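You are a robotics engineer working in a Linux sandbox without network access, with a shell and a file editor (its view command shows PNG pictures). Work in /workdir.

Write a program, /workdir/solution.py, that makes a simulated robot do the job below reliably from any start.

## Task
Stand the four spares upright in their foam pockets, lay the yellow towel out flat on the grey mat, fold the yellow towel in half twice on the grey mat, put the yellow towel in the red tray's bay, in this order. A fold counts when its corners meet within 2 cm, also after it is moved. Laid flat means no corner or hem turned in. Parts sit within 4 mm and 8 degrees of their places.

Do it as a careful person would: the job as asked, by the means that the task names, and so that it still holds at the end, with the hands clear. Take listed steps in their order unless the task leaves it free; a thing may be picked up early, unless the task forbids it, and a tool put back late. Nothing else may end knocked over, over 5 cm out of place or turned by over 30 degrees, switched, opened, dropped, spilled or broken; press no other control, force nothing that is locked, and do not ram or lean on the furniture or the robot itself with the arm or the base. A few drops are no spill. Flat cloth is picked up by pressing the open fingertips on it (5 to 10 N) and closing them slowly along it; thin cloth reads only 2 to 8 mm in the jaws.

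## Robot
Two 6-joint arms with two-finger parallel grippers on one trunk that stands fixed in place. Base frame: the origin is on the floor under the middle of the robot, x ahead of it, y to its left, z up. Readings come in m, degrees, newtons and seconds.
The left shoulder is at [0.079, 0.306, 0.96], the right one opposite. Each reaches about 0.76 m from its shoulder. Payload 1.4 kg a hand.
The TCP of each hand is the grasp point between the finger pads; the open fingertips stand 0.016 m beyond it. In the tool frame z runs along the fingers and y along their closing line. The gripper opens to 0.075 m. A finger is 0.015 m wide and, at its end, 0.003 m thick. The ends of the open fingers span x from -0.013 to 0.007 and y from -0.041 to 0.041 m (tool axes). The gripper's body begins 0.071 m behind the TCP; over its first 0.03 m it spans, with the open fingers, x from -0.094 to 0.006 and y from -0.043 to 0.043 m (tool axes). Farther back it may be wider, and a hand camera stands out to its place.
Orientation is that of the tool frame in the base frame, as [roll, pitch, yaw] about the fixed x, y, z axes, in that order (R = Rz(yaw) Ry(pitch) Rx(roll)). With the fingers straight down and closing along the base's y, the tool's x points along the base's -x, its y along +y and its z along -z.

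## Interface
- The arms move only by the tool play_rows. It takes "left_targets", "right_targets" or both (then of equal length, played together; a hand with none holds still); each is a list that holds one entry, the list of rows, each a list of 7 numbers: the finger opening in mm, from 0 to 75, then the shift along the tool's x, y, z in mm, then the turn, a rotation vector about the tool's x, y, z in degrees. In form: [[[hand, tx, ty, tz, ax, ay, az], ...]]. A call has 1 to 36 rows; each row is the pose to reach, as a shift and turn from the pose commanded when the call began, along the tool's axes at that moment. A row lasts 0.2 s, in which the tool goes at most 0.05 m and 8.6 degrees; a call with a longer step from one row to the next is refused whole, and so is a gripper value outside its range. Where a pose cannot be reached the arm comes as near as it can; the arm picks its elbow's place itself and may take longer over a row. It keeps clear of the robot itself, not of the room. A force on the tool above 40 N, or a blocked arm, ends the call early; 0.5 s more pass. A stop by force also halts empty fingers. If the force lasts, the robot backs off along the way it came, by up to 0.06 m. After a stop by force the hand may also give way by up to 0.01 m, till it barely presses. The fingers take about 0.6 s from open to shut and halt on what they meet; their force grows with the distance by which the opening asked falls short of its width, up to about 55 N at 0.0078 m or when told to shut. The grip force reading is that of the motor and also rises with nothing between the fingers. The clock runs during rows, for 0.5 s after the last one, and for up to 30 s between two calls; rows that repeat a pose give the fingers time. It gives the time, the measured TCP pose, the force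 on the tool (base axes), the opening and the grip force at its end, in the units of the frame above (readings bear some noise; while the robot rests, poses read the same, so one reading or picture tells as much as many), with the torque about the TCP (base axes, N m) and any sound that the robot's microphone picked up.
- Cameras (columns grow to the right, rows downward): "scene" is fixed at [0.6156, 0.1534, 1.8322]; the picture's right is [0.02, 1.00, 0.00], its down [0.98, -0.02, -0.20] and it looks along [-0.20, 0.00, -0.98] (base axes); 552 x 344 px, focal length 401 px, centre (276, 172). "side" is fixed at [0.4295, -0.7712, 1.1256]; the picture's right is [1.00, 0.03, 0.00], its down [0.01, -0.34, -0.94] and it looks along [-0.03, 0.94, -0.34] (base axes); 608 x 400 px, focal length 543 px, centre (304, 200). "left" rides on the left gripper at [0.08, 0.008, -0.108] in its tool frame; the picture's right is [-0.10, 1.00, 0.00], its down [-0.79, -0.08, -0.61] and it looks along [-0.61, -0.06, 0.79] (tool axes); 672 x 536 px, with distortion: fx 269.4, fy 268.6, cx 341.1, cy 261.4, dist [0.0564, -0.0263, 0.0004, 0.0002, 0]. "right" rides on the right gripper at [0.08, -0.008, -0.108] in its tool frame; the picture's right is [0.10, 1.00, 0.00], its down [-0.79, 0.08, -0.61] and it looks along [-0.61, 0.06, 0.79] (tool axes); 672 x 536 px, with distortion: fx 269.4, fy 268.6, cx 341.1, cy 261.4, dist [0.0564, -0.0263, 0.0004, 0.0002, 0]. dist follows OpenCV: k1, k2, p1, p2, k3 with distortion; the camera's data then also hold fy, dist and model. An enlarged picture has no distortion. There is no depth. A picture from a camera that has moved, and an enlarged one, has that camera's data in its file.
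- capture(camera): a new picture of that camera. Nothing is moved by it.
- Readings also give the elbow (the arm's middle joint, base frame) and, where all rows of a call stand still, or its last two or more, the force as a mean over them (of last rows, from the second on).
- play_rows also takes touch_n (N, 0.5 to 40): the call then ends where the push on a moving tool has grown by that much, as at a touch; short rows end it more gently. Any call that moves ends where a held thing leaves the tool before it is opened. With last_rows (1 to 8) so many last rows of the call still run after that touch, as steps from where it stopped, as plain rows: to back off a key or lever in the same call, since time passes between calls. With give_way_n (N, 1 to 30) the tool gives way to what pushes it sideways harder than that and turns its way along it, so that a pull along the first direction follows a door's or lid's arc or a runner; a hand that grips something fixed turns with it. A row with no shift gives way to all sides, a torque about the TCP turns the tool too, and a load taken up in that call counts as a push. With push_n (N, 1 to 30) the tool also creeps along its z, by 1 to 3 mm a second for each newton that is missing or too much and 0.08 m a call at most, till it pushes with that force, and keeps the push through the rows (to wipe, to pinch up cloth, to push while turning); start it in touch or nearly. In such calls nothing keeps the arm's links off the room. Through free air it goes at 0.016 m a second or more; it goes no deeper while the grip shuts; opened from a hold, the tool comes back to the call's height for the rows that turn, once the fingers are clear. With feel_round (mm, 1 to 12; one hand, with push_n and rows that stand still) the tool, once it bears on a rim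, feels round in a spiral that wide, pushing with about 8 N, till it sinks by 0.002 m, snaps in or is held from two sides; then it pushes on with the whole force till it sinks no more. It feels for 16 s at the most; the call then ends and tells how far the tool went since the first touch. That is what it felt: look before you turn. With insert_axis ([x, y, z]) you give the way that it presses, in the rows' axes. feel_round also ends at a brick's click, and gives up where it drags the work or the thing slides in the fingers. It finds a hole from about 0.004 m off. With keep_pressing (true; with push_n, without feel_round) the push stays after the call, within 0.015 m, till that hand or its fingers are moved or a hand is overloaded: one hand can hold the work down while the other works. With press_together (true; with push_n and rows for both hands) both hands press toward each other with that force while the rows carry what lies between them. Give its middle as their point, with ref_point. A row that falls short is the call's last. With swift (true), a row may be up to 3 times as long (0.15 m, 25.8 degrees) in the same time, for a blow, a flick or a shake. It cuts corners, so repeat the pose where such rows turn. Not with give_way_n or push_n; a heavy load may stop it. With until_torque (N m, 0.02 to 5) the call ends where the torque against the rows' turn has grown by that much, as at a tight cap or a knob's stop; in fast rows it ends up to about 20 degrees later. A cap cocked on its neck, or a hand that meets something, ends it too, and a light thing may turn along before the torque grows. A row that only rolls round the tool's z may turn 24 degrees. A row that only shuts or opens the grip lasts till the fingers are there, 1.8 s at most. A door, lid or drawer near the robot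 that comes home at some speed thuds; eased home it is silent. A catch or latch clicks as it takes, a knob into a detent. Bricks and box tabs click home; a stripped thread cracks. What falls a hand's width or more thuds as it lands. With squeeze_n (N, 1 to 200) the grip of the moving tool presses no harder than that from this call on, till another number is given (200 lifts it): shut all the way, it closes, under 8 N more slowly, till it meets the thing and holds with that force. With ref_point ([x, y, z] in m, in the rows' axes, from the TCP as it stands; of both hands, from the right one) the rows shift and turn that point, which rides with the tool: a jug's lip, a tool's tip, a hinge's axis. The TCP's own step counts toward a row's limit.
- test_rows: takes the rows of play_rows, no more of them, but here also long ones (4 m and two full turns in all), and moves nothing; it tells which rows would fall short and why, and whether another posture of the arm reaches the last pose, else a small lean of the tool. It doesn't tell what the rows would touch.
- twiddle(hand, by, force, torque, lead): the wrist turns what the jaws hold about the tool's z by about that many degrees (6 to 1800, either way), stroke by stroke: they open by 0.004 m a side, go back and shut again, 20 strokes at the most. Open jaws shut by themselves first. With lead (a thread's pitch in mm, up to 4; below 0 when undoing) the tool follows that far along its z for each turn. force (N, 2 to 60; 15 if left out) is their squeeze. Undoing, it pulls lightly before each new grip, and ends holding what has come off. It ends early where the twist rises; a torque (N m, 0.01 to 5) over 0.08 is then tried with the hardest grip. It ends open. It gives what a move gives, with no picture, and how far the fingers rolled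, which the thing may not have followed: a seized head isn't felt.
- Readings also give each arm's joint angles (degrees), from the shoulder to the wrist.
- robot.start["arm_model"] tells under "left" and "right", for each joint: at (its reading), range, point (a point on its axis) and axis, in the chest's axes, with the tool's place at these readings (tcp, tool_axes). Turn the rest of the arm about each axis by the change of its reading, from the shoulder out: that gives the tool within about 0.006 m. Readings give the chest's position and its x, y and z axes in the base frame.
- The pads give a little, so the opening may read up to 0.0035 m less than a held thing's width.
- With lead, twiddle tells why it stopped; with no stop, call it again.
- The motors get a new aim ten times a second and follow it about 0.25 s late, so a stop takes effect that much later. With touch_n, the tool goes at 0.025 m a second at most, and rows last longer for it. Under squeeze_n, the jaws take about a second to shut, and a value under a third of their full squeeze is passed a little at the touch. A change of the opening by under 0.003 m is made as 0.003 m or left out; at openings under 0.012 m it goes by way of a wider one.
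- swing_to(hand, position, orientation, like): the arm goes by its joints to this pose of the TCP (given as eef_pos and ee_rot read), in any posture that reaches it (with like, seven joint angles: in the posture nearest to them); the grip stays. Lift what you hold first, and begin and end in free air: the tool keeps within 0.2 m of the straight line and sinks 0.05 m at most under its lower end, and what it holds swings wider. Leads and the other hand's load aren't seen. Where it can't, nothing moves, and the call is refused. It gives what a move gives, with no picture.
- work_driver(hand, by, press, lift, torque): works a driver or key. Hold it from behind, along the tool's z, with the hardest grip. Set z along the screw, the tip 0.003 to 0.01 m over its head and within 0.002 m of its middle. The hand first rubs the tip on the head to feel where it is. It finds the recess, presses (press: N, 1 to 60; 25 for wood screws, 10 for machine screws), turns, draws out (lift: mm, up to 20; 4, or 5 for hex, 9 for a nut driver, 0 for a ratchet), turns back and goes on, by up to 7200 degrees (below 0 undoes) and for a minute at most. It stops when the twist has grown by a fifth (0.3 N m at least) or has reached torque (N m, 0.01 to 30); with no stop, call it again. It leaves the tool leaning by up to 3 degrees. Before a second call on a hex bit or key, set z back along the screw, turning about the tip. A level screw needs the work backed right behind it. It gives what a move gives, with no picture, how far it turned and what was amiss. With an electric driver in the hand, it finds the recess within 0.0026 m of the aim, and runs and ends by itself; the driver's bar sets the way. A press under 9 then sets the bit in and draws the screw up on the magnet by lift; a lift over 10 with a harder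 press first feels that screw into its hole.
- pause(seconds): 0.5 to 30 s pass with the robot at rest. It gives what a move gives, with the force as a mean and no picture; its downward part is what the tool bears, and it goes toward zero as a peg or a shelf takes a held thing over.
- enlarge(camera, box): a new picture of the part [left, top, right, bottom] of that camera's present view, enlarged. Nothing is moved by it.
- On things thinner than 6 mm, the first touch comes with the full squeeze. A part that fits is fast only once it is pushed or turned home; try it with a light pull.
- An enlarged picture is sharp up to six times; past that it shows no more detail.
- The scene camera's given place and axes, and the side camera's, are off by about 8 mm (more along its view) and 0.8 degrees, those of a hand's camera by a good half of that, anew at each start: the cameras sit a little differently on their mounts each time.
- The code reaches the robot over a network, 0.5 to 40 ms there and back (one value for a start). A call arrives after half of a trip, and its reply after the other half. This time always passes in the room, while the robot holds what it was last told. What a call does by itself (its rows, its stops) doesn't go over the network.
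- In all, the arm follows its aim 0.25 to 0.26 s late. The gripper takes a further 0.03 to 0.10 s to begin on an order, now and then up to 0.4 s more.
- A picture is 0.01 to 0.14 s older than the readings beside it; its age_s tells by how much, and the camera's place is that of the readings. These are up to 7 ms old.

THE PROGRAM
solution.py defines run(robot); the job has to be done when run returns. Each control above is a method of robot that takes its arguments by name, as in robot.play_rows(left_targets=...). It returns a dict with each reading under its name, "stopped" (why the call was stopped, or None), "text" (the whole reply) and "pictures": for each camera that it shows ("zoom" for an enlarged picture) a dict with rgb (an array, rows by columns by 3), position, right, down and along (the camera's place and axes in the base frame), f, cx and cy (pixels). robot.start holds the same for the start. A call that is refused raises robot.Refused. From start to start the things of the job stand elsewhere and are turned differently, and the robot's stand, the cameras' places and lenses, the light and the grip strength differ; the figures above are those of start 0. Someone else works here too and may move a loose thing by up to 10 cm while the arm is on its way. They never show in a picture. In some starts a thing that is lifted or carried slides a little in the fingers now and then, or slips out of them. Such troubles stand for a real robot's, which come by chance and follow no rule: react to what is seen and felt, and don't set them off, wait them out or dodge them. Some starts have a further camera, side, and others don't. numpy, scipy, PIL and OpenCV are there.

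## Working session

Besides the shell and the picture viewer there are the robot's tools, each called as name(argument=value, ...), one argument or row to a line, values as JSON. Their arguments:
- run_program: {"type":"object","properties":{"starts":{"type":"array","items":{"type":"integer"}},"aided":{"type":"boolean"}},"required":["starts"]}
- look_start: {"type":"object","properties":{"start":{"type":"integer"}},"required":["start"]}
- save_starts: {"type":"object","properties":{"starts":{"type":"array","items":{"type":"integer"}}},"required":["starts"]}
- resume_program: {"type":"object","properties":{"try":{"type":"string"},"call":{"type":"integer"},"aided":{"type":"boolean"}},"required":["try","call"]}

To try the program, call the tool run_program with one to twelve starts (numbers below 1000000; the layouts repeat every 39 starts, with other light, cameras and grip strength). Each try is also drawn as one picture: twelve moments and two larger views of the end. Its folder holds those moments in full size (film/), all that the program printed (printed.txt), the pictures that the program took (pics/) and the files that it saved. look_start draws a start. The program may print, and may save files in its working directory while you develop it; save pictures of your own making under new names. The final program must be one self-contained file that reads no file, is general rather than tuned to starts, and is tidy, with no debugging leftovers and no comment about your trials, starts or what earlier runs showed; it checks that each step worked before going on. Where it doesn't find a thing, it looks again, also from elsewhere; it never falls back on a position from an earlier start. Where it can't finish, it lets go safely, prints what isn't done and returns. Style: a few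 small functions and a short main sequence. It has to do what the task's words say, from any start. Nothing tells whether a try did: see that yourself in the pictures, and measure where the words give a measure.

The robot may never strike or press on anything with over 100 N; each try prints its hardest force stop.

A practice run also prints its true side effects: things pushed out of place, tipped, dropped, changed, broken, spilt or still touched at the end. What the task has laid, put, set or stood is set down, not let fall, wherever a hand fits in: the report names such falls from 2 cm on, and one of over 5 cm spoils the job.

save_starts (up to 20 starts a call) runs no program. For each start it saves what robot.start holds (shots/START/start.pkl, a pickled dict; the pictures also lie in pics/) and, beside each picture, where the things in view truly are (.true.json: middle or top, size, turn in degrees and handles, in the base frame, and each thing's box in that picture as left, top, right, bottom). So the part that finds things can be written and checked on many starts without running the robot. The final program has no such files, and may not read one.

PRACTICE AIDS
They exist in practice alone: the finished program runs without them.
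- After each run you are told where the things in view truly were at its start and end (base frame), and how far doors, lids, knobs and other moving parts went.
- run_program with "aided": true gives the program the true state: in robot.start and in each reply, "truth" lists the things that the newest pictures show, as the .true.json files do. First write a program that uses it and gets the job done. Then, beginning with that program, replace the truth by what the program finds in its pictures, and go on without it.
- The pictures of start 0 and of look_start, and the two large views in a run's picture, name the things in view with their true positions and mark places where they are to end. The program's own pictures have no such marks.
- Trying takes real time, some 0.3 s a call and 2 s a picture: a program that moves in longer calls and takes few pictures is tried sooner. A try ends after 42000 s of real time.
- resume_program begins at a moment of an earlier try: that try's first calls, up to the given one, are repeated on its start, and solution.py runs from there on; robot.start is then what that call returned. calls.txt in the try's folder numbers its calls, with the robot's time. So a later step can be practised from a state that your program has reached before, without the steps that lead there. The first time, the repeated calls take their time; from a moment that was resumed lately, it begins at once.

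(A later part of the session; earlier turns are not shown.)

```bash
cd /workdir; cat src/e_spare_sight.py src/f_spare_plans.py
```

```text
# ---------------------------------------------------------------- finding the spares

POCKET_PLAY = 0.00186
WEAK_FIT, FAIR_FIT, GOOD_FIT = 0.55, 0.85, 1.3  # of at most 2
HONEY, PRINTED = YELLOW | AMBER, UNSEEN << 1
LIGHT = WHITE | UNSEEN << 2  # white, or any dull tone where it is in the shade
POSTURES = ((0, 0), (0.26, 1), (0.4, 1), (np.pi / 2, 0), (np.pi / 2, 1), (np.pi, 0))  # lean, and whether it may vary


def section(size):
    """32 points anticlockwise round a circle or, if the size's sides differ, a rectangle."""
    ring = np.array([heading(k * np.pi / 16) for k in range(32)])
    return ring / (1 if size[0] == size[1] else np.abs(ring).max(1, keepdims=True)) * [size[0], size[1], 0] / 2


def edge_rows(starts, ends, inner, outer):
    return np.c_[(starts + ends) / 2, ends - starts, inner, outer]


def moved_edges(edges, pose):
    return np.c_[placed(pose, edges[:, :3]), edges[:, 3:6] @ pose[1].T, edges[:, 6:]]


def fit_pose(view, edges, pose, prior, reaches):
    """The pose near this one at which edge samples, given in its frame, fit the view; and the share that agrees.

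    The reaches tell how far, in metres, each round of the fit looks for the edges."""
    def model(x):
        return view.pose, moved_edges(edges, shifted(pose, x, pose[0]))

    sight = (pose[0] - view.pose[0]) @ pose[1]
    change, _, agreeing = fit_edges(view, model, prior, np.int32(np.multiply(reaches, view.focal[0] / norm(sight)) + 2))
    lengths = np.linalg.norm(np.cross(edges[:, 3:6], sight), axis=1)
    return shifted(pose, change, pose[0]), lengths[agreeing].sum() / lengths.sum()


def fit_foam(view, bench, spares, prior):
    """The foam's pose as its pockets and the tray round it show it, and the share of their edges that is seen."""
    for spare in spares:
        if spare.pose:
            hidden = cv2.convexHull(np.int32(view.project(placed(spare.pose, 1.04 * spare.hull))))
            cv2.fillConvexPoly(view.classes, hidden, UNSEEN)
    pose = bench.foam.pose
    edges = np.vstack([edge_rows(s.rim, np.roll(s.rim, -1, 0), [DULL] * 32, [DULL] * 32) for s in spares]
                      + [moved_edges(tray_edges(bench.tray, view.pose[0], 0.004), inverse(pose))])
    edges = edges[view.classes_at(view.project(placed(pose, edges[:, :3]))) != UNSEEN]
    if len(edges) < 20:
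        raise Trouble("the foam is not in view")
    return fit_pose(view, edges, pose, prior, (0.006, 0.004, 0.002, 0.001, 0.0005))


class Spare:
    """A spare: its shape as a mesh of coloured faces, the place of its pocket, and where it was last seen.

    Its surfaces run from the middle of its foot to that of its top, each to a share of its width and height."""

    def __init__(self, name, size, pocket, marks, surfaces, squeeze, crest=0.0, reversible=False):
        self.name, self.size, self.pocket, self.marks = name, np.array(size), pocket, marks
        self.squeeze, self.reversible, self.round = squeeze, reversible, size[0] == size[1]
        self.pose, self.seated = None, False
        profile, colours = [np.zeros(2)], []
        for width, height, colour in surfaces:
            count = int(norm((profile[-1] - (width, height)) * [size[1] / 2, size[2]]) / 0.005) + 1
            profile += list(np.linspace(profile[-1], (width, height), count + 1)[1:])
            colours += [[colour] * 32] * count
        mesh = np.array([section(size) * width + (height - 0.5) * size[2] * Z for width, height in profile])
        self.quads = np.array([mesh[:-1], np.roll(mesh[:-1], -1, 1), np.roll(mesh[1:], -1, 1), mesh[1:]])
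        self.middles = self.quads.mean(0)
        self.normals = np.cross(self.quads[2] - self.quads[0], self.quads[3] - self.quads[1]) / 2
        self.sure = np.array(colours)
        self.maybe = np.select([self.sure & PRINTED > 0, self.sure == HONEY, self.sure == DARK, self.sure == LIGHT],
                               [ANY, HONEY | WOOD, DARK | GREY, DULL], self.sure)
        self.sure &= ANY
        self.vivid = self.sure[0, 0] & ~DULL
        self.hull = np.vstack([section(size)[::2] + up * Z for up in np.linspace(-0.5, 0.5, 4) * size[2]])
        self.hull = np.vstack([self.hull, (size[2] / 2 + crest) * Z])
        self.rim = section(self.size + POCKET_PLAY) + pocket * Y

    def seat(self, foam):
        """The spare's pose in its pocket, from the pose of the foam's top."""
        return compose(foam, (np.array([0, self.pocket, POCKET_FLOOR - FOAM_TOP + self.size[2] / 2]), np.eye(3)))

    def is_sunk(self, foam):
        off = placed(inverse(self.seat(foam)), self.pose[0])
        return norm(off[:2]) < 0.008 and off[2] < 0.006

    def shows_at(self, view, pose):
        """Whether the view has the spare's colour where its upper half would be in this pose."""
        points = placed(pose, self.middles[self.middles[..., 2] > 0])
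        return np.mean(view.classes_at(view.project(points)) == self.marks[0]) > 0.2

    def match(self, view, centres, turns, ground=None):
        """For each pose, the area of the faces that show in their colours less that of those that don't."""
        middles, normals = (v.reshape(-1, 3)[::3] for v in (self.middles, self.normals))
        sure, maybe = self.sure.ravel()[::3], self.maybe.ravel()[::3]
        sight = (view.pose[0] - centres)[:, None] @ turns - middles
        points = centres[:, None] + middles @ turns.transpose(0, 2, 1)
        area = ((sight * normals).sum(2) / np.linalg.norm(sight, axis=2)).clip(0)
        if ground:
            area[ground.hides(points)] = 0
        classes = view.classes_at(view.project(points))
        return (area * (1 * (classes & sure > 0) - (classes & (maybe | UNSEEN) == 0))).sum(1), area @ (sure > 0)

    def likeness(self, view, ground, pose):
        gain, area = self.match(view, pose[0][None], pose[1][None], ground)
        return gain[0] / max(area[0], 1e-6)

    def search(self, view, seed, ground, lean, free):
        """The pose with this lean, resting on the ground near the seed, that best matches the view's colours."""
        random = np.random.default_rng(0)
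        spins, azimuths = random.integers(0, 4, 240) * np.pi / 2, random.uniform(0, 2 * np.pi, 240)
        turns = Rotation.from_euler("zxz", np.c_[spins, np.full(240, lean), azimuths]).as_matrix()
        centres = seed + random.normal(0, 0.008, (240, 3))
        for scatter in (1.2, 0.8, 0.5, 0.3, 0.2, 0):
            centres[:, 2] -= ground.gaps(centres[:, None] + 0.9 * self.hull @ turns.transpose(0, 2, 1)).min(1) - 0.002
            best = np.tile(np.argsort(-self.match(view, centres, turns)[0])[:10], 12)
            nudges = random.normal(0, scatter, (120, 6)) * (np.arange(120) >= 10)[:, None]
            centres = centres[best] + 0.003 * nudges[:, :3]
            turns = Rotation.from_rotvec([0.1 * free, 0.1 * free, 0.2] * nudges[:, 3:]).as_matrix() @ turns[best]
        return centres[0], turns[0]

    def edges(self, eye):
        """Samples of the outline, the borders between colours and the top's rim, for an eye in the spare's frame."""
        facing, rows = ((eye - self.middles) * self.normals).sum(2) > 0, []
        top = self.normals[..., 2] > 0.9 * np.linalg.norm(self.normals, axis=2)
        for k, shift in enumerate(((1, 0), (0, -1), (-1, 0), (0, 1))):
            starts, ends = self.quads[k], self.quads[(k + 1) % 4]
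            open_to, sure, maybe, rim = (np.roll(v, shift, (0, 1)) for v in (facing, self.sure, self.maybe, top))
            border = ((sure > 0) | (self.sure == DARK)) & (sure & self.sure == 0) | rim & ~top & (k == 2)
            outer = np.where(open_to, maybe, ANY & ~self.sure & ~self.vivid)
            shown = facing & (self.sure > 0) & (starts != ends).any(2) & (~open_to | border) & (outer > 0)
            rows.append(edge_rows(starts[shown], ends[shown], self.maybe[shown], outer[shown]))
        return np.vstack(rows)

    def fit(self, view, ground, pose, prior):
        """A score for the pose near this one at which the spare's edges fit a close view, and that pose."""
        for reaches in ((0.005, 0.004), (0.003, 0.002), (0.001, 0.0006, 0.0006)):
            edges = self.edges(placed(inverse(pose), view.pose[0]))
            edges = edges[~ground.hides(placed(pose, edges[:, :3]))]
            if len(edges) < 8:
                return 0.0, pose
            pose, support = fit_pose(view, edges, pose, prior, reaches)
        return support + self.likeness(view, ground, pose) - 40 * max(0, self.depth_in(ground, pose) - 0.004), pose

    def depth_in(self, ground, pose):
        return -ground.gaps(placed(pose, self.hull * [0.7, 0.7, 1] if pose[1][2, 2] > 0.5 else self.hull)).min()

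    def label_agrees(self, view, pose):
        """From 1, if the end in view is a printed top or a plain foot, to -1 if it is not."""
        sight = unit(placed(inverse(pose), view.pose[0]))[2]
        end = placed(pose, level_grid(np.sign(sight) * self.size[2] / 2 * Z, 0.7 * self.size[:2], 0.001))
        contrast = view.sample(view.tone, view.project(end))[..., 0].std()
        return np.clip(4 * sight, -1, 1) * np.clip(contrast / 0.03 - 2, -1, 1)

    def oddness(self, view, ground, pose):
        """How much speaks against a pose: leaning on level ground, standing on its head, or a misplaced label."""
        lean, level = tilt(pose[1][:, 2]), np.ptp(ground.at(placed(pose, 1.2 * self.hull))) < 0.003
        return ((0.05 + 0.4 * level) * (abs(np.sin(2 * lean)) > 0.25) + 0.15 * (lean > 2.5)
                - 0.2 * (not self.round and self.label_agrees(view, pose)))

    def seek(self, view, ground, near, top, last=None):
        """The best fit of the spare near a point, where its top is expected in that direction."""
        fits, guesses = [], [(last, 0)] if last else []
        for lean, free in POSTURES:
            centre, found = self.search(view, near, ground, lean, free)
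            guesses += [((centre, R), free) for R in [found] + [found * [1, -1, -1]] * (lean == np.pi / 2)
                        if R[:, 2] @ top > 0 or not self.reversible]
        for guess, free in guesses:
            score, pose = self.fit(view, ground, guess, spread(0.003, 0.003, 0.002, [0.015 + 0.1 * free] * 2, 0.1))
            change = norm(pose[1][:, 2] - top)
            fits.append((score - self.oddness(view, ground, pose) - 0.02 * change - min(0.1, 0.3 * change), pose))
        note("   find", self.name, near, [(round(np.degrees(tilt(f[1][1][:, 2]))), round(float(f[0]), 2)) for f in fits])  #dbg
        return max(fits, key=first, default=(0.0, last))

    def find_again(self, view, ground):
        """Finds the spare near its last pose, at the distance from the camera at which it rests on the ground."""
        score, pose = self.seek(view, ground, self.pose[0], self.pose[1][:, 2], self.pose)
        self.pose = pose if score > FAIR_FIT else None
        if self.pose and abs(depth := self.depth_in(ground, self.pose)) < 0.005:
            sight = unit(view.pose[0] - self.pose[0])
            self.pose = self.pose[0] + depth * (Z + sight[2] * at_height(sight, 0)), self.pose[1]
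        return self.pose is not None

    def find_in_hand(self, view, ground, expected, hand):
        """The spare's pose between the pads of a hand, along which it may have slid or swung; with its score."""
        best, axes = (FAIR_FIT, expected), np.kron(np.eye(2), hand[1])
        prior = axes @ spread(0.003, 0.001, 0.003, 0.015, 0.05, 0.015) @ axes.T
        for swing, slide in itertools.product((0, 0.3, -0.3, 0.7, -0.7), (0, 0.005, -0.005, 0.012)):
            guess = shifted(expected, np.r_[-slide * Z, swing * hand[1][:, 1]], placed(hand, -0.008 * Z))
            score, pose = self.fit(view, ground, guess, prior)
            change = 20 * norm(pose[0] - expected[0]) + norm(pose[1][:, 2] - expected[1][:, 2])
            best = max(best, (score - min(0.5, change), pose), key=first)
            if best[0] > 1.5:
                break
        return best

    def sightings(self, view, ground, others):
        """Places on the table, away from the others, where a wide view may show the spare; the likeliest first."""
        grid, found = level_grid(ground.table.centre + 0.03 * Z, ground.table.size - 0.04, 0.003), []
        masks = [(view.classes_at(view.project(grid)) & mark > 0).astype(np.float32) for mark in self.marks]
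        peaks = np.max([cv2.GaussianBlur(m, (0, 0), 3.5) - 2 * cv2.GaussianBlur(m, (0, 0), 12) for m in masks], 0)
        for _ in range(8):
            for point in others:
                peaks[np.linalg.norm((grid - point)[..., :2], axis=2) < 0.028] = -1
            others = [grid.reshape(-1, 3)[peaks.argmax()]]
            poses = [self.search(view, others[0], ground, lean, 0) for lean in (0, np.pi / 2)]
            found.append(max(((self.likeness(view, ground, pose), pose[0]) for pose in poses), key=first))
        return [centre for likeness, centre in sorted(found, key=first, reverse=True)
                if likeness > 0.3 and ground.table.outside(centre) < -0.015]


def make_spares():
    box = [(1, 0, GREEN), (1, 1, GREEN), (0.9, 1, GREEN), (0, 1, GREEN | PRINTED)]
    jar = [(1, 0, HONEY), (1, 0.705, HONEY), (1.005, 1, LIGHT), (0.8, 1, LIGHT), (0, 1, WHITE | PRINTED)]
    reel = [(1, 0, BLUE), (1, 0.06, BLUE), (1, 0.8, PRINTED), (1, 0.94, ANY & ~BLUE), (1, 1, BLUE), (0, 1, BLUE)]
    capacitor = [(1.0, 0, WHITE), (1.0, 0.99, LIGHT), (0.92, 1.02, PRINTED), (0, 1.02, DARK)]
    return [Spare("crimp box", (0.052, 0.028, 0.032), -0.028, [GREEN], box, 20),
            Spare("flux jar", (0.042, 0.042, 0.0333), 0.030, [WHITE, WHITE | AMBER], jar, 30),
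            Spare("solder reel", (0.036, 0.036, 0.034), 0.084, [BLUE, BLUE | NAVY], reel, 30, reversible=True),
            Spare("capacitor", (0.030, 0.030, 0.050), -0.082, [WHITE, WHITE | DARK], capacitor, 30, crest=0.006)]


# ---------------------------------------------------------------- planning a spare's move

YAWS = np.array([turn(Z * k * np.pi / 12) for k in range(24)])


def awkwardness(arm, points, turns):
    """How hard poses are for an arm, by their reach, their lean and the roll of the wrist."""
    out = (points - arm.base) * [1, 1, 0]
    reach = np.linalg.norm(out, axis=-1, keepdims=True)
    lean = np.clip(3.7 * (reach - 0.45), 0, 0.8)
    slant = np.linalg.norm(turns[..., 2] - np.sin(lean) * out / reach + np.cos(lean) * Z, axis=-1)
    roll = 1 + (turns[..., 0] * out / reach).sum(-1)
    return slant + 0.15 * roll ** 2 + 4 * (np.abs(reach[..., 0] - 0.36) - 0.1).clip(0)


def grasps(spare):
    """Poses of the fingertips in the spare's frame that come from above, with their prices and widths."""
    up = spare.pose[1][2]
    for closing in YAWS @ heading(bearing(np.cross(up, Z))) if spare.round else (X, Y, -X, -Y):
        for pitch in np.arange(-16, 16) * np.pi / 16:
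            R = hand_down(closing, pitch)
            if abs(closing @ up) < 0.35 and R[:, 2] @ up < -0.55:
                depth = spare.size[2] - 0.027 if abs(pitch) < 0.3 else 0.011
                middle = np.clip(-3 * R[2, 2], -1, 1) * (spare.size[2] / 2 - depth) * Z
                for price, rise in ((0, 0), (0.5, (depth - 0.004) * Z if up[2] > 0.5 else 0.005 * up)):
                    yield price, (middle + rise + R @ [0.002, 0, 0.008], R), norm(spare.size * closing)


def spots(rig, spare, ground, hand, handy):
    """Clear level places on the mat and in the bay, with their prices; handy ones are in the right hand's reach."""
    grid = level_grid(rig.bench.mat.centre - 0.1 * Y, (0.39, 0.72), 0.015).reshape(-1, 3)
    tops = ground.at(grid[:, None] + np.vstack([section((size, size)) for size in (0.03, 0.06, 0.09)]))
    grid[:, 2] = tops.min(1)
    reach, passing = (np.linalg.norm((grid - rig.arm[h].base)[:, :2], axis=1) for h in (hand, "right"))
    way = np.linalg.norm((grid - spare.pose[0])[:, :2], axis=1)
    prices = (way + (way < 0.05) + 4 * (np.abs(reach - 0.36) - 0.06).clip(0)
              + 4 * (0.28 - grid[:, 0]).clip(0) + 5 * (ground.table.outside(grid) + 0.08).clip(0)
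              + (passing > 0.47) * (99 if handy else 0.5) + 99 * (passing < 0.22)
              + 99 * (np.ptp(tops, axis=1) > 0.001) + 99 * (grid[:, 2] > BAY_FLOOR + 0.001)
              + (grid[:, 2] > TABLE + 0.001) * (0.3 if spare.pose[1][2, 2] > 0.8 else 0.8))
    for _ in range(8):
        best = prices.argmin()
        if prices[best] < 99:
            yield grid[best], prices[best]
        prices[np.linalg.norm(grid - grid[best], axis=1) < 0.04] = 99


class Move:
    """A way for a hand to take a spare, and to put it in its "pocket", "stand" it or "lay" it somewhere else."""

    def __init__(self, rig, spare, hand, aim):
        self.rig, self.spare, self.hand, self.aim, self.arm = rig, spare, hand, aim, rig.arm[hand]
        self.ground = rig.terrain.including([other for other in rig.spares if other is not spare])
        self.grasp = self.target = self.width = self.opening = None

    def room(self, pose, opening, margin):
        return self.ground.gaps(placed(pose, hand_points(round(opening, 3))), margin).min()

    def holds(self, steady):
        """The best ways to take the spare; with steady, near to how the hand is turned now."""
        ways = []
        for price, grasp, width in grasps(self.spare):
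            pose = compose(self.spare.pose, grasp)
            price += awkwardness(self.arm, *pose) + abs(pose[1][2, 1]) + steady * norm(pose[1] - self.arm.pose[1]) / 2
            price += 0.7 * sum(norm(pose[0] - p) < 0.06 and norm(pose[1] - R) < 0.6 for p, R in self.arm.blocked)
            if price < 3 and (self.aim != "pocket" or grasp[1][2, 2] < -0.97):
                for play, margin, extra in ((0.02, 0.008, 0), (0.014, 0.004, 0.25), (0.008, 0.002, 0.6)):
                    if self.room(pose, width + play, margin) > 0.001:
                        ways.append((price + extra, grasp, width, width + play))
                        break
        ways.sort(key=first)
        slant = 0.02 if self.aim == "pocket" else 0.07
        return [way for way in ways[:80] if self.arm.reaches(compose(self.spare.pose, way[1]), slant)]

    def targets(self, grasp, places):
        """Poses in which the spare, held like this, could be set down, with their prices."""
        rest = np.eye(3)
        if self.aim == "lay":
            rest = aligned(-at_height(grasp[1][:, 2], 0), Z)
        turns = self.rig.bench.foam.axes @ YAWS[::12 if self.aim == "pocket" and not self.spare.round else 1] @ rest
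        for place, price in places:
            centre = place - (self.spare.hull @ rest[2]).min() * Z
            prices = price + awkwardness(self.arm, centre + turns @ grasp[0], turns @ grasp[1])
            prices += 2 * turns[:, :, 2] @ unit(at_height(centre - self.arm.base, 0))
            yield from ((p, (centre, R)) for p, R in zip(prices, turns))

    def choose(self, holds, least_room=0.001):
        """Settles on the easiest of these holds together with a target; tells whether there is one."""
        places = [(at_height(self.rig.bench.foam.point(0, self.spare.pocket), POCKET_FLOOR), 0)]
        if self.aim != "pocket" and holds:
            places = list(spots(self.rig, self.spare, self.ground, self.hand, self.spare.pose[1][2, 2] > 0.8))
        ways = [(hold[0] + price, target, hold) for hold in holds for price, target in self.targets(hold[1], places)]
        unreached = np.zeros((0, 3, 3))
        for _, target, (_, grasp, width, opening) in sorted(ways, key=first)[:6000]:
            pose = compose(target, grasp)
            alike = np.sum(np.linalg.norm(unreached - pose[1], axis=(1, 2)) < 0.3)
            if alike < 3 and self.room(pose, width + 0.008, 0.002 if self.aim == "pocket" else 0.01) > least_room:
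                if self.arm.reaches(pose):
                    self.grasp, self.target, self.width, self.opening = grasp, target, width, opening
                    note("plan", self.spare.name, self.hand, self.aim, f"price {_:.2f} tries {len(unreached)} pick tilt {np.degrees(tilt(-compose(self.spare.pose, grasp)[1][:, 2])):.0f} place tilt {np.degrees(tilt(-pose[1][:, 2])):.0f} open {opening - width:.3f}", target[0], target[1][:, 2].round(2))  #dbg
                    return True
                unreached = np.r_[unreached, [pose[1]]]
        return False

    def has_target(self):
        """Settles on a target that suits the way in which the spare is held; tells whether there is one."""
        return any(self.choose([(0, self.grasp, self.width, self.opening)], room) for room in (0.001, -0.004))

    def route(self):
        """Poses that carry the spare low, round what stands high and clear of the table's edge, to above its target."""
        chain, start, end = self.arm.true, self.arm.pose[0], compose(self.target, self.grasp)
        end = raised(end, 0.028 if self.aim == "pocket" else 0.015)
        shares = np.linspace(0, 1, int(norm(end[0] - start) / 0.03) + 3)[1:]
        turns = [chain.pose(self.arm.q + share * (chain.solve(end) - self.arm.q))[0][1] for share in shares]
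        body = np.vstack([hand_points(round(self.width, 3)), placed(inverse(self.grasp), self.spare.hull)])
        routes = []
        for bend in np.linspace(-0.6, 0.6, 13):
            line = at_height(end[0] - start, 0)
            points = start + np.outer(shares, line) + np.outer(np.sin(np.pi * shares), np.cross(line, Z) * bend)
            gaps = self.ground.gaps(points[:, None] + body @ np.transpose(turns, (0, 2, 1)), 0.015).min(1)
            points[:, 2] += ndimage.maximum_filter1d(0.013 - gaps, 3)
            points[-1, 2] = max(points[-1, 2], end[0][2])
            risk = 2 * (np.abs(np.linalg.norm((points - self.arm.base)[:, :2], axis=1) - 0.38) - 0.14).clip(0)
            risk += 12 * (self.ground.table.outside(points) + 0.1).clip(0) ** 2
            routes.append(((points[:, 2] + risk).mean() + 0.02 * abs(bend), list(zip(points, turns))))
        route = min(routes, key=first)[1]
        return [(at_height(start, max(start[2], route[0][0][2])), self.arm.pose[1])] + route


def plan_move(rig, spare, near=None):
    """The move that takes the spare furthest on its way to its pocket, if there is one; near is a hand above it."""
    hands = sorted(HANDS, key=lambda hand: norm(rig.arm[hand].base - spare.pose[0]))
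    aims = ("stand",) if spare.pose[1][2, 2] > 0.8 else ("stand", "lay")
    for aim, hand in [("pocket", "right")] + [(aim, hand) for aim in aims for hand in hands]:
        move = Move(rig, spare, hand, aim)
        if move.choose(move.holds(steady=hand == near)):
            return move
    return None
```

```bash
cd /workdir; cat src/g_spare_moves.py; cat dev/fake.py dev/t21.py dev/t59.py dev/t5.py
```

```text
# ---------------------------------------------------------------- moving the spares

# The toe's way into a pocket: how far it is ahead of its place and above the foam, and the spare's lean.
WAY_IN = ((-0.004, 0.007, 0.17), (-0.004, -0.0055, 0.17), (0.007, -0.0055, 0.17), (0.007, -0.0065, 0.12),
          (0.007, -0.0075, 0.07), (0.005, -0.0085, 0.025), (0.003, -0.0105, 0), (0, -0.018, 0))


def places_to_look(rig, spare, last, wide):
    """Where a spare may be: where it last was, then where scene views of the board and beyond suggest."""
    others, bench = [s.pose[0] for s in rig.spares if s.pose], rig.bench
    if last:
        yield last[0]
    for centre in (bench.board.centre, None, bench.mat.centre, bench.tray.centre):
        view = wide if centre is None else rig.overview(centre, 0.23)
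        yield from spare.sightings(view, rig.terrain, others)[:3]


def misses(rig, point):
    """How often a hand has come to this point in vain since the last time that one took something."""
    return sum(norm(point - missed) < 0.025 for missed in rig.missed)


def best_fit(rig, spare, looks, least):
    """The pose that fits best in these looks: views, each with a place and the way in which the top may point."""
    best, others = (least, None), [other.pose[0] for other in rig.spares if other.pose]
    for view, near, top in looks:
        score, pose = spare.seek(view, rig.terrain, near, top)
        if pose and all(norm(pose[0] - other) > 0.022 for other in others):
            best = max(best, (score - 0.2 * min(2, misses(rig, pose[0])), pose), key=first)
        if best[0] > GOOD_FIT:
            break
    return best[1]


def scene_looks(rig, places):
    """Close scene views of these places; a spare that lies there has mostly toppled away from the board's middle."""
    board, tried = rig.bench.board, []
    for near in places:
        if all(norm(near - place) > 0.01 for place in tried):
            tried.append(near)
            middle = board.point(np.clip(board.local(near)[0], -0.1, 0.1), 0)
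            yield rig.overview(near, 0.07), near, unit(Z + unit(at_height(near - middle, 0)))


def hand_looks(rig, spare):
    """Views from the hands at a few places above the bench, where they may show the spare."""
    for hand, ahead, aside in (("left", 0.3, 0.1), ("left", 0.3, -0.15), ("right", 0.3, 0.15), ("right", 0.3, -0.1)):
        rig.park([OTHER[hand]])
        rig.travel({hand: (at_height(rig.arm[hand].base + [ahead, aside, 0], 1.0), hand_down(Y))})
        view = rig.look(hand)
        for near in spare.sightings(view, rig.terrain, [other.pose[0] for other in rig.spares if other.pose]):
            yield view, near, Z


def survey(rig):
    """Maps the bench and finds the spares; returns those that are not in their pockets."""
    rig.park()
    bench, wide = rig.bench, rig.overview(rig.bench.mat.centre, 0.5)
    bench.follow(wide)
    close, last = rig.overview(bench.foam.centre, 0.13), {spare: spare.pose for spare in rig.spares}
    for spare in rig.spares:
        spare.seated = spare.seated and spare.shows_at(close, spare.seat(bench.foam.pose))
        spare.pose = spare.seat(bench.foam.pose) if spare.seated else None
    (centre, R), share = fit_foam(close, bench, rig.spares, spread(0.003, 0.003, 1e-4, 1e-4, 1e-4, 0.01))
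    note("survey foam", ((centre - bench.foam.centre) * 1000).round(1), round(share, 2))  #dbg
    bench.tray = Rect(at_height(centre - FOAM_SHIFT * R[:, 0], TRAY_RIM), bearing(R[:, 0]), TRAY_SIZE)
    rig.terrain = Terrain(bench, rig.spares)
    rig.terrain.heap_up(wide, YELLOW, 0.075)
    rig.terrain.heap_up(wide, NAVY, 0.14)
    for least, spare in itertools.product((FAIR_FIT, WEAK_FIT), rig.spares):
        looks = scene_looks(rig, places_to_look(rig, spare, last[spare], wide))
        spare.pose = spare.pose or best_fit(rig, spare, looks, least)
    for spare in rig.spares:
        spare.pose = spare.pose or best_fit(rig, spare, hand_looks(rig, spare), WEAK_FIT)
    tell(rig, "survey")  #dbg
    return [spare for spare in rig.spares if not spare.seated]


def close_look(rig, hand, centre, radius=0.055):
    return rig.enlarge(hand, rig.look(hand), centre, radius)


def way_up(pose, height):
    """The pose of a hand that is drawn back by this much, upward between the planes of its fingers."""
    closing = pose[1][:, 1]
    return pose[0] + height * unit(Z - closing[2] * closing), pose[1]


def viewpoint(rig, spare):
    """The nearer hand and a pose well above the spare, for a closer look where no way to take it is known."""
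    hand = min(HANDS, key=lambda h: norm(rig.arm[h].base - spare.pose[0]))
    out = unit(at_height(spare.pose[0] - rig.arm[hand].base, 0))
    return hand, (spare.pose[0] + 0.05 * Z - 0.02 * out, hand_down(np.cross(Z, out)))


def approach(rig, spare):
    """Brings a hand above the spare and looks at it until the plan holds; returns the move."""
    move = plan_move(rig, spare)
    rig.missed.append(spare.pose[0])
    for _ in range(4):
        hand, aimed = (move.hand, compose(spare.pose, move.grasp)) if move else viewpoint(rig, spare)
        rig.park([OTHER[hand]])
        rig.arm[hand].opening = move.opening if move else 0.075
        rig.travel({hand: way_up(aimed, 0.05)})
        if not spare.find_again(close_look(rig, hand, spare.pose[0]), rig.terrain):
            break
        tell(rig, "approach", spare)  #dbg
        move = plan_move(rig, spare, near=hand)
        if not move:
            raise Trouble(f"the {spare.name} cannot be taken where it lies")
        goal = compose(spare.pose, move.grasp)
        if move.hand == hand and norm(goal[0] - aimed[0]) < 0.015 and norm(goal[1] - aimed[1]) < 0.6:
            rig.missed.clear()
            return move
    raise Trouble(f"the {spare.name} is not where it was seen")


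def holds_spare(arm):
    return arm.opening == 0 and arm.width > 0.02


def look_at_hold(move, radius=0.055):
    """Measures how the spare sits in the fingers, where it may have slid or swung; returns the view."""
    arm, spare = move.arm, move.spare
    if not holds_spare(arm):
        raise Trouble(f"the {spare.name} is not in the fingers")
    view = close_look(move.rig, move.hand, compose(arm.pose, inverse(move.grasp))[0], radius)
    expected = compose(arm.pose, inverse(move.grasp))
    score, spare.pose = spare.find_in_hand(view, move.rig.terrain, expected, arm.pose)
    move.grasp, move.width = compose(inverse(spare.pose), arm.pose), arm.width
    note("   hold", round(score, 2), (arm.pose[1].T @ (spare.pose[0] - expected[0]) * 1000).round(1), np.degrees(arm.pose[1].T @ angle_of(spare.pose[1] @ expected[1].T)).round(1), arm.width); tell(move.rig, "hold", spare)  #dbg
    return view


def pick_up(move):
    rig, hand, goal = move.rig, move.hand, compose(move.spare.pose, move.grasp)
    rig.move({hand: [way_up(goal, 0.025), goal]}, step=0.015, opening=move.opening)
    rig.settle({hand: goal}, 0.006)
    if (move.arm.pose[0] - goal[0])[2] > 0.009:
        raise Trouble(f"the fingers did not get round the {move.spare.name}")
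    rig.grip([hand], 0.0, squeeze_n=move.spare.squeeze)
    move.grasp = compose(inverse(move.spare.pose), move.arm.pose)
    move.grasp[0][:] -= move.grasp[1][:, 1] * (move.grasp[1][:, 1] @ move.grasp[0])
    rig.lift([hand], 0.022, step=0.012)
    look_at_hold(move)
    if placed(inverse(move.grasp), move.spare.hull[:-1])[:, 2].min() > -0.006:
        raise Trouble(f"the {move.spare.name} has slid to the fingertips")


def release(move, play):
    move.rig.grip([move.hand], min(0.075, move.arm.width + play))
    move.rig.lift([move.hand], 0.05, step=0.02)


def set_down(move):
    """Sets the spare down on a clear place, and looks how it has come to rest."""
    rig, hand, spare = move.rig, move.hand, move.spare
    if not move.has_target():
        raise Trouble(f"there is no place for the {spare.name} as it is held")
    rig.move({hand: move.route()}, step=0.033)
    look_at_hold(move)
    goal = compose(move.target, move.grasp)
    rig.move({hand: [raised(goal, 0.008), raised(goal, -0.002)]}, step=0.008)
    if (move.arm.pose[0] - goal[0])[2] > 0.002:
        rig.move({hand: raised(goal, -0.004)})
    spare.pose = compose(move.arm.pose, inverse(move.grasp))
    release(move, 0.014)
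    spare.find_again(close_look(rig, hand, spare.pose[0]), rig.terrain)
    tell(rig, "released", spare)  #dbg


def way_in(move, foam, toe):
    """Poses of the hand that lean the spare over a point of its foot's edge, the toe, dip that into the pocket,
    slide it against the pocket's wall, stand the spare up about it and push it home."""
    spare, poses = move.spare, []
    centre, R = compose(spare.seat(foam), (0 * Z, move.rig.bench.foam.axes.T @ move.target[1]))
    pivot, axis = centre + R @ (toe - spare.size[2] / 2 * Z), R @ np.cross(Z, unit(toe / spare.size ** 2))
    for ahead, up, lean in WAY_IN:
        shift = (FOAM_TOP - POCKET_FLOOR + up) * Z + ahead * R @ (2 * toe / spare.size)
        poses.append(compose(shifted((centre, R), np.r_[shift, lean * axis], pivot), move.grasp))
    return poses


def toes(move):
    """The points of the foot's edge with which the hand can lead the spare in, the farthest from the arm first."""
    found, inward = [], unit(at_height(move.arm.base - move.target[0], 0))
    for toe in section(move.spare.size)[4::8] if not move.spare.round else section(move.spare.size)[::4]:
        dipped = way_in(move, move.rig.bench.foam.pose, toe)[1]
        if move.room(dipped, move.width, 0.002) > -0.002 and move.arm.reaches(dipped, 0.035):
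            found.append((inward @ move.target[1] @ unit(toe), toe))
    return [toe for _, toe in sorted(found, key=first)]


def see_foam(move):
    """The foam's pose, from a view that also shows how the spare is held."""
    view = look_at_hold(move, 0.075)
    foam, share = fit_foam(view, move.rig.bench, move.rig.spares, spread(0.003, 0.003, 0.001, 0.003, 0.003, 0.008))
    note("   line", round(share, 2), round(view.share(move.rig.bench.foam, RED | WOOD), 2), "foam", ((foam[0] - move.rig.bench.foam.centre) * 1000).round(1))  #dbg
    if share < 0.15 or view.share(move.rig.bench.foam, RED | WOOD) > 0.15:
        raise Trouble("the foam is not where it was seen")
    return foam


def insert(move):
    """Leads the spare into its pocket and lets go once it is felt and seen to stand there; tells whether it does."""
    rig, hand, spare = move.rig, move.hand, move.spare
    for attempt in range(4):
        choices = toes(move)[:3] if move.has_target() else []
        if not choices:
            break
        toe = choices[attempt % len(choices)]
        rig.move({hand: move.route() + way_in(move, rig.bench.foam.pose, toe)[:1]}, step=0.033)
        way = way_in(move, see_foam(move), toe)
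        before = move.grasp  #dbg
        rig.move({hand: way}, step=0.003)
        foam = see_foam(move)
        trial_report(move, foam, toe, way, before, len(choices))  #dbg
        if (move.arm.pose[0] - way[-1][0])[2] < 0.0095 and spare.is_sunk(foam):
            release(move, 0.009)
            spare.seated = True
            return True
        rig.lift([hand], 0.028, step=0.01)
    return False


def seat_spare(rig, spare):
    """Moves the spare, from one hand to the other and upright as needed, until it stands in its pocket."""
    for _ in range(6):
        if not spare.pose:
            break
        move = approach(rig, spare)
        try:
            pick_up(move)
            if move.aim == "pocket":
                if insert(move):
                    return
                move.aim = "stand"
            set_down(move)
        except Trouble:
            abandon(move)
            raise
    raise Trouble(f"the {spare.name} did not get to its pocket")


def abandon(move):
    """Sets a spare that is still held down on what lies under it, and takes the hand away."""
    if holds_spare(move.arm):
        points = placed(compose(move.arm.pose, inverse(move.grasp)), move.spare.hull)
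        with contextlib.suppress(Trouble):
            move.rig.lift([move.hand], -move.ground.gaps(points).min(), step=0.008)
    release(move, max(0.01, move.width - move.arm.width))


def stand_spares(rig):
    """Stands every spare in its pocket; tells whether they all are."""
    tries = dict.fromkeys(rig.spares, 0)

    def order(spare):
        in_the_way = spare.pose and spare.pose[0][1] < rig.bench.mat.centre[1] + 0.1
        return spare.pose is None, tries[spare] // 2, not in_the_way

    for _ in range(24):
        try:
            loose = survey(rig)
            if not loose or min(tries[spare] for spare in loose) > 6 or rig.t > PATIENCE + 300:
                return not loose
            for spare in sorted(loose, key=order):
                tries[spare] += 1
                seat_spare(rig, spare)
        except Trouble as trouble:
            print("Trying again:", trouble)
            note("TROUBLE", rig.t, trouble)  #dbg
    return False
exec(open('/workdir/dev/lib.py').read())
exec(open('/workdir/dev/aid.py').read()); LOOKS=False
VERB=[0]
def note(*a):
    if VERB[0] or not str(a[0]).startswith('   '): print(*a)
class Fake:
    Refused=KeyError
    def __init__(s,k):
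        s.start=pickle.load(open(f'/workdir/shots/{k}/start.pkl','rb')); s.t=0; s.w={h:0.075 for h in HANDS}; s.rig=None; s.maxspan=1; s.pos={}
    def play_rows(s,**kw):
        r={'stopped':None}; n=0
        for h in HANDS:
            a=s.rig.arm[h]
            if h not in s.pos: s.pos[h]=[a.command,a.q.copy()]
            if h+'_targets' in kw:
                rows=np.array(kw[h+'_targets'][0]); n=len(rows); assert n<=36
                d=np.diff(np.vstack([np.zeros(7),rows]),axis=0); assert np.linalg.norm(d[:,1:4],axis=1).max()<50.01 and np.linalg.norm(d[:,4:],axis=1).max()<8.7*1.6,'step'
                (p,R),q=s.pos[h]; tcp=p-FINGERTIP*R[:,2]; row=rows[-1]; R2=R@turn(np.radians(row[4:])); pose=(tcp+R@row[1:4]/1000+FINGERTIP*R2[:,2],R2)
                qq=q
                for row in rows:
                    R3=R@turn(np.radians(row[4:])); qc=a.stated.solve((tcp+R@row[1:4]/1000+FINGERTIP*R3[:,2],R3),qq,a.stated.range); qq=qc
                    q=np.clip(q,qc-a.sag-SLACK+BACKLASH,qc-a.sag+SLACK-BACKLASH)
                s.pos[h]=[pose,q]; s.w[h]=max(row[0]/1000,0.008)
            q=s.pos[h][1]; p,R=a.stated.pose(q)[0]; ang=np.zeros(7); ang[JOINTS]=np.degrees(q)
            r.update({h+'_eef_pos':p-FINGERTIP*R[:,2],h+'_ee_rot':Rotation.from_matrix(R).as_euler('xyz',degrees=True),h+'_joint angles':ang,h+'_grip_width':s.w[h],h+'_gripper_force':50,h+'_force':[0,0,0]})
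        s.t+=0.2*n+0.5; r['t']=round(s.t,1); return r
def true_bench(k):
    T=truth(k); B=Bench.__new__(Bench); B.eye=None
    B.mat=Rect(T['grey mat']['top'],0,MAT_SIZE); B.tray=Rect(at_height(T['red call-out tray']['centre'],TRAY_RIM),0,TRAY_SIZE); B.board=Rect(at_height(T['narrow spares board']['centre'],BOARD_TOP),np.radians(T['narrow spares board']['yaw']+90),BOARD_SIZE)
    return B,T
class FV:
    classes=np.full((4,4),YELLOW)
    def project(s,p): return p
    def holds(s,p,m): return np.array([True])
def fake_rig(k):
    f=Fake(k); rig=Rig(f); f.rig=rig; rig.bench,rig.T=true_bench(k); rig.look=lambda h:None; rig.overview=lambda *a:FV(); rig.kept=0; rig.t=0
    move=rig.move
    def mv(ways,*a,**kw):
        r=move(ways,*a,**kw)
        for h,w in ways.items():
            for g in (w if isinstance(w,list) else [w]):
                p,R=rig.arm[h].nearest(g)
                if norm(p-g[0])>0.003: print('  UNREACHED',h,g[0],round(norm(p-g[0]),3))
        return r
    rig.move=mv
    return rig
exec(open('/workdir/dev/fake.py').read())
def note(*a):
    if a[0]=='plan': LAST[0]=' '.join(str(x) for x in a[2:])
LAST=['']
def setup(k,rng=None):
    rig=fake_rig(k); B=rig.bench; rig.terrain=Terrain(B,rig.spares); pic=rig.robot.start['pictures']['scene']; b=Bench(pic)
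    v=View(pic,(b.eye[0]+B.mat.centre-b.mat.centre,b.eye[1])).classify(b.grey); rig.terrain.heap_up(v,YELLOW,.075); rig.terrain.heap_up(v,NAVY,.14)
    for s in rig.spares:
        t=rig.T.get(TN[s.name])
        if not t: continue
        c=np.array(t['centre']); away=unit(at_height(c-B.board.point(np.clip(B.board.local(c)[0],-.1,.1),0),0))
        R=turn(np.cross(Z,away)*np.radians(t['tilt']))@turn(Z*np.radians(t['yaw']+90)); s.pose=(c-R[:,2]*(.003 if s.name=='capacitor' else 0),R)
    return rig
def chain(rig,s):
    out=[]
    for i in range(4):
        t0=time.time()
        try: m=plan_move(rig,s)
        except Trouble as e: m=None
        if not m: out.append(f'FAIL {time.time()-t0:.1f}s'); return out
        a=m.arm; p=raised(compose(s.pose,m.grasp),.022); a.q=a.true.solve(p); a.pose=a.true.pose(a.q)[0]; r=m.route()
        miss=max(norm(a.nearest(g)[0]-g[0]) for g in r); top=max(g[0][2] for g in r)-compose(m.target,m.grasp)[0][2]
        out.append(f'{LAST[0]} {time.time()-t0:.1f}s up {top:.3f} miss {miss:.3f}'); s.pose=m.target
        if m.aim=='pocket': break
    return out
if __name__=='__main__':
  for k in map(int,sys.argv[1:]):
    rig=setup(k); print('==',k,rig.bench.mat.centre[:2])
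    for s in rig.spares:
        if s.pose: h=f"{s.name[:5]} {s.pose[0][:2].round(2)} T{np.degrees(tilt(s.pose[1][:,2])):.0f}"; print(h,'\n      '.join(chain(rig,s)))
exec(open('/workdir/dev/fake.py').read())
def tell(*a): pass
for k in (15,18):
    rig=fake_rig(k); pic=rig.robot.start['pictures']['scene']; B=rig.bench=Bench(pic); v=View(pic,B.eye).classify(B.grey)
    rig.overview=lambda *a: v; rig.park=lambda *a: None
    rig.look=lambda h: v
    t=time.time(); loose=survey(rig); print(k,time.time()-t,[(s.name,s.pose and (s.pose[0].round(3),round(np.degrees(tilt(s.pose[1][:,2]))))) for s in loose])
    for s in loose:
        if s.pose: m=plan_move(rig,s)
    s=rig.spares[0]; print(best_fit(rig,s,hand_looks(rig,s)))
    s.pose=(B.mat.point(-0.1,-0.1,0.014),turn(X*np.pi/2)); m=plan_move(rig,s)
    s.pose=(B.mat.point(-0.1,-0.1,0.016),turn(X*np.pi)); m=plan_move(rig,s)
exec(open('/workdir/dev/fake.py').read())
RealOutline=Outline; SH=[None]
class V:
    def project(s,p): return p
    def holds(s,p,m): return np.array([True])
def Outline(view,height=0,near=None):
    P=SH[0]; P=np.array(P() if callable(P) else P); P=np.c_[P[:,:2],np.full(len(P),TABLE+LAYER)]; o=RealOutline.__new__(RealOutline); ring=np.vstack([P,P[:1]])
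    a=np.cross(P,np.roll(P,-1,0))[:,2].sum()/2; ring=ring[::int(np.sign(a))]; o.area=abs(a); o.view=V(); o.bulk=lambda p:0
    way=np.r_[0,np.cumsum(np.linalg.norm(np.diff(ring,axis=0),axis=1))]; o.points=np.transpose([np.interp(np.arange(0,way[-1],0.002),way,c) for c in ring.T]); o.centre=o.points.mean(0); o.exposure=lambda c,e:np.random.rand(); return o
def glance(*a): pass
Pinch.check=lambda s,v:None
spans=[]
def kite():
    h=[h for h in HANDS if holds_cloth(rig.arm[h])][0]; sg=SIDE[h]; tip=rig.arm[h].pose[0][:2]-0.3*unit([0.22,0.26*sg])
    return tip+np.array([(0,0),(0,.1),(.1,.2),(.15,.15),(.1,0)])*[1,sg]
gap0=Line.gap
def gap(s):
    if not hasattr(s,'lim'): s.lim=spans.pop(0)
    return min(gap0(s),s.lim)
Line.gap=gap
tu=take_upper_flap
def take_upper_flap(rig,line):
    SH[0]=w+np.array([(.06,-.22),(.06,.22),(-.15,.07),(-.1,.0),(-.15,-.07)]); return tu(rig,line)
tl=take_lowest_corner
def take_lowest_corner(rig,h):
    SH[0]=kite; return tl(rig,h)
def fa(rig,o):
    SH[0]=Rect(S,0.02,(.14,.378)).corners(); fold_away(rig,o)
for k in map(int,sys.argv[2:]):
    rig=fake_rig(k); 
    for sp in rig.spares: sp.pose=sp.seat(rig.bench.foam.pose)
    rig.terrain=Terrain(rig.bench,rig.spares).including(rig.spares); M=rig.bench.mat.centre[:2]; W=work_centre(rig); w=W[:2]; print('=====',k,M,W)
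    S=W.copy(); S[0]=max(.24,M[0]-.27)+.13
    spans[:]=[0.23,0.46,0.35,0.35]; low=[0]; play=rig.play
    def pl(paths,*a,**kw):
        for h,path in paths.items():
            for q in path:
                pose=rig.arm[h].true.pose(q)[0]; g=rig.terrain.gaps(placed(pose,hand_points(round(max(.008,rig.arm[h].opening),3)))); 
                if g.min()<-0.008 and g.min()<low[0]-0.003: low[0]=g.min(); print('  COLLIDES',h,pose[0],round(g.min(),3))
        return play(paths,*a,**kw)
    rig.play=pl
    steps=((M+np.array([(-.028,-.164),(-.02,-.09),(0.02,0),(0,.08),(-.1,.07),(-.12,0),(-.1,-.15)]),spread_towel),(Rect(W,0.2,(.275,.37)).corners(),spread_towel),(Rect(W,0.02,(.28,.378)).corners(),fa),(Rect(S,0.02,(.14,.378)).corners(),fold_across),
      (Rect(S+(0,.094,0),0.02,(.14,.19)).corners(),turn_bundle),(Rect([max(.27,M[0]-.21)+.097,M[1]-.105,0],0.02,(.19,.14)).corners(),stow))
    for shape,f in steps[int(sys.argv[1]):]:
        try:
            SH[0]=shape; low[0]=0; f(rig,see_towel(rig)); a=rig.arm; print('   end tilt',[np.degrees(np.arcsin(a[h].pose[1][:2,2])).round() for h in HANDS])
        except Trouble as e: print('END',e)
    print('time',rig.t)
```

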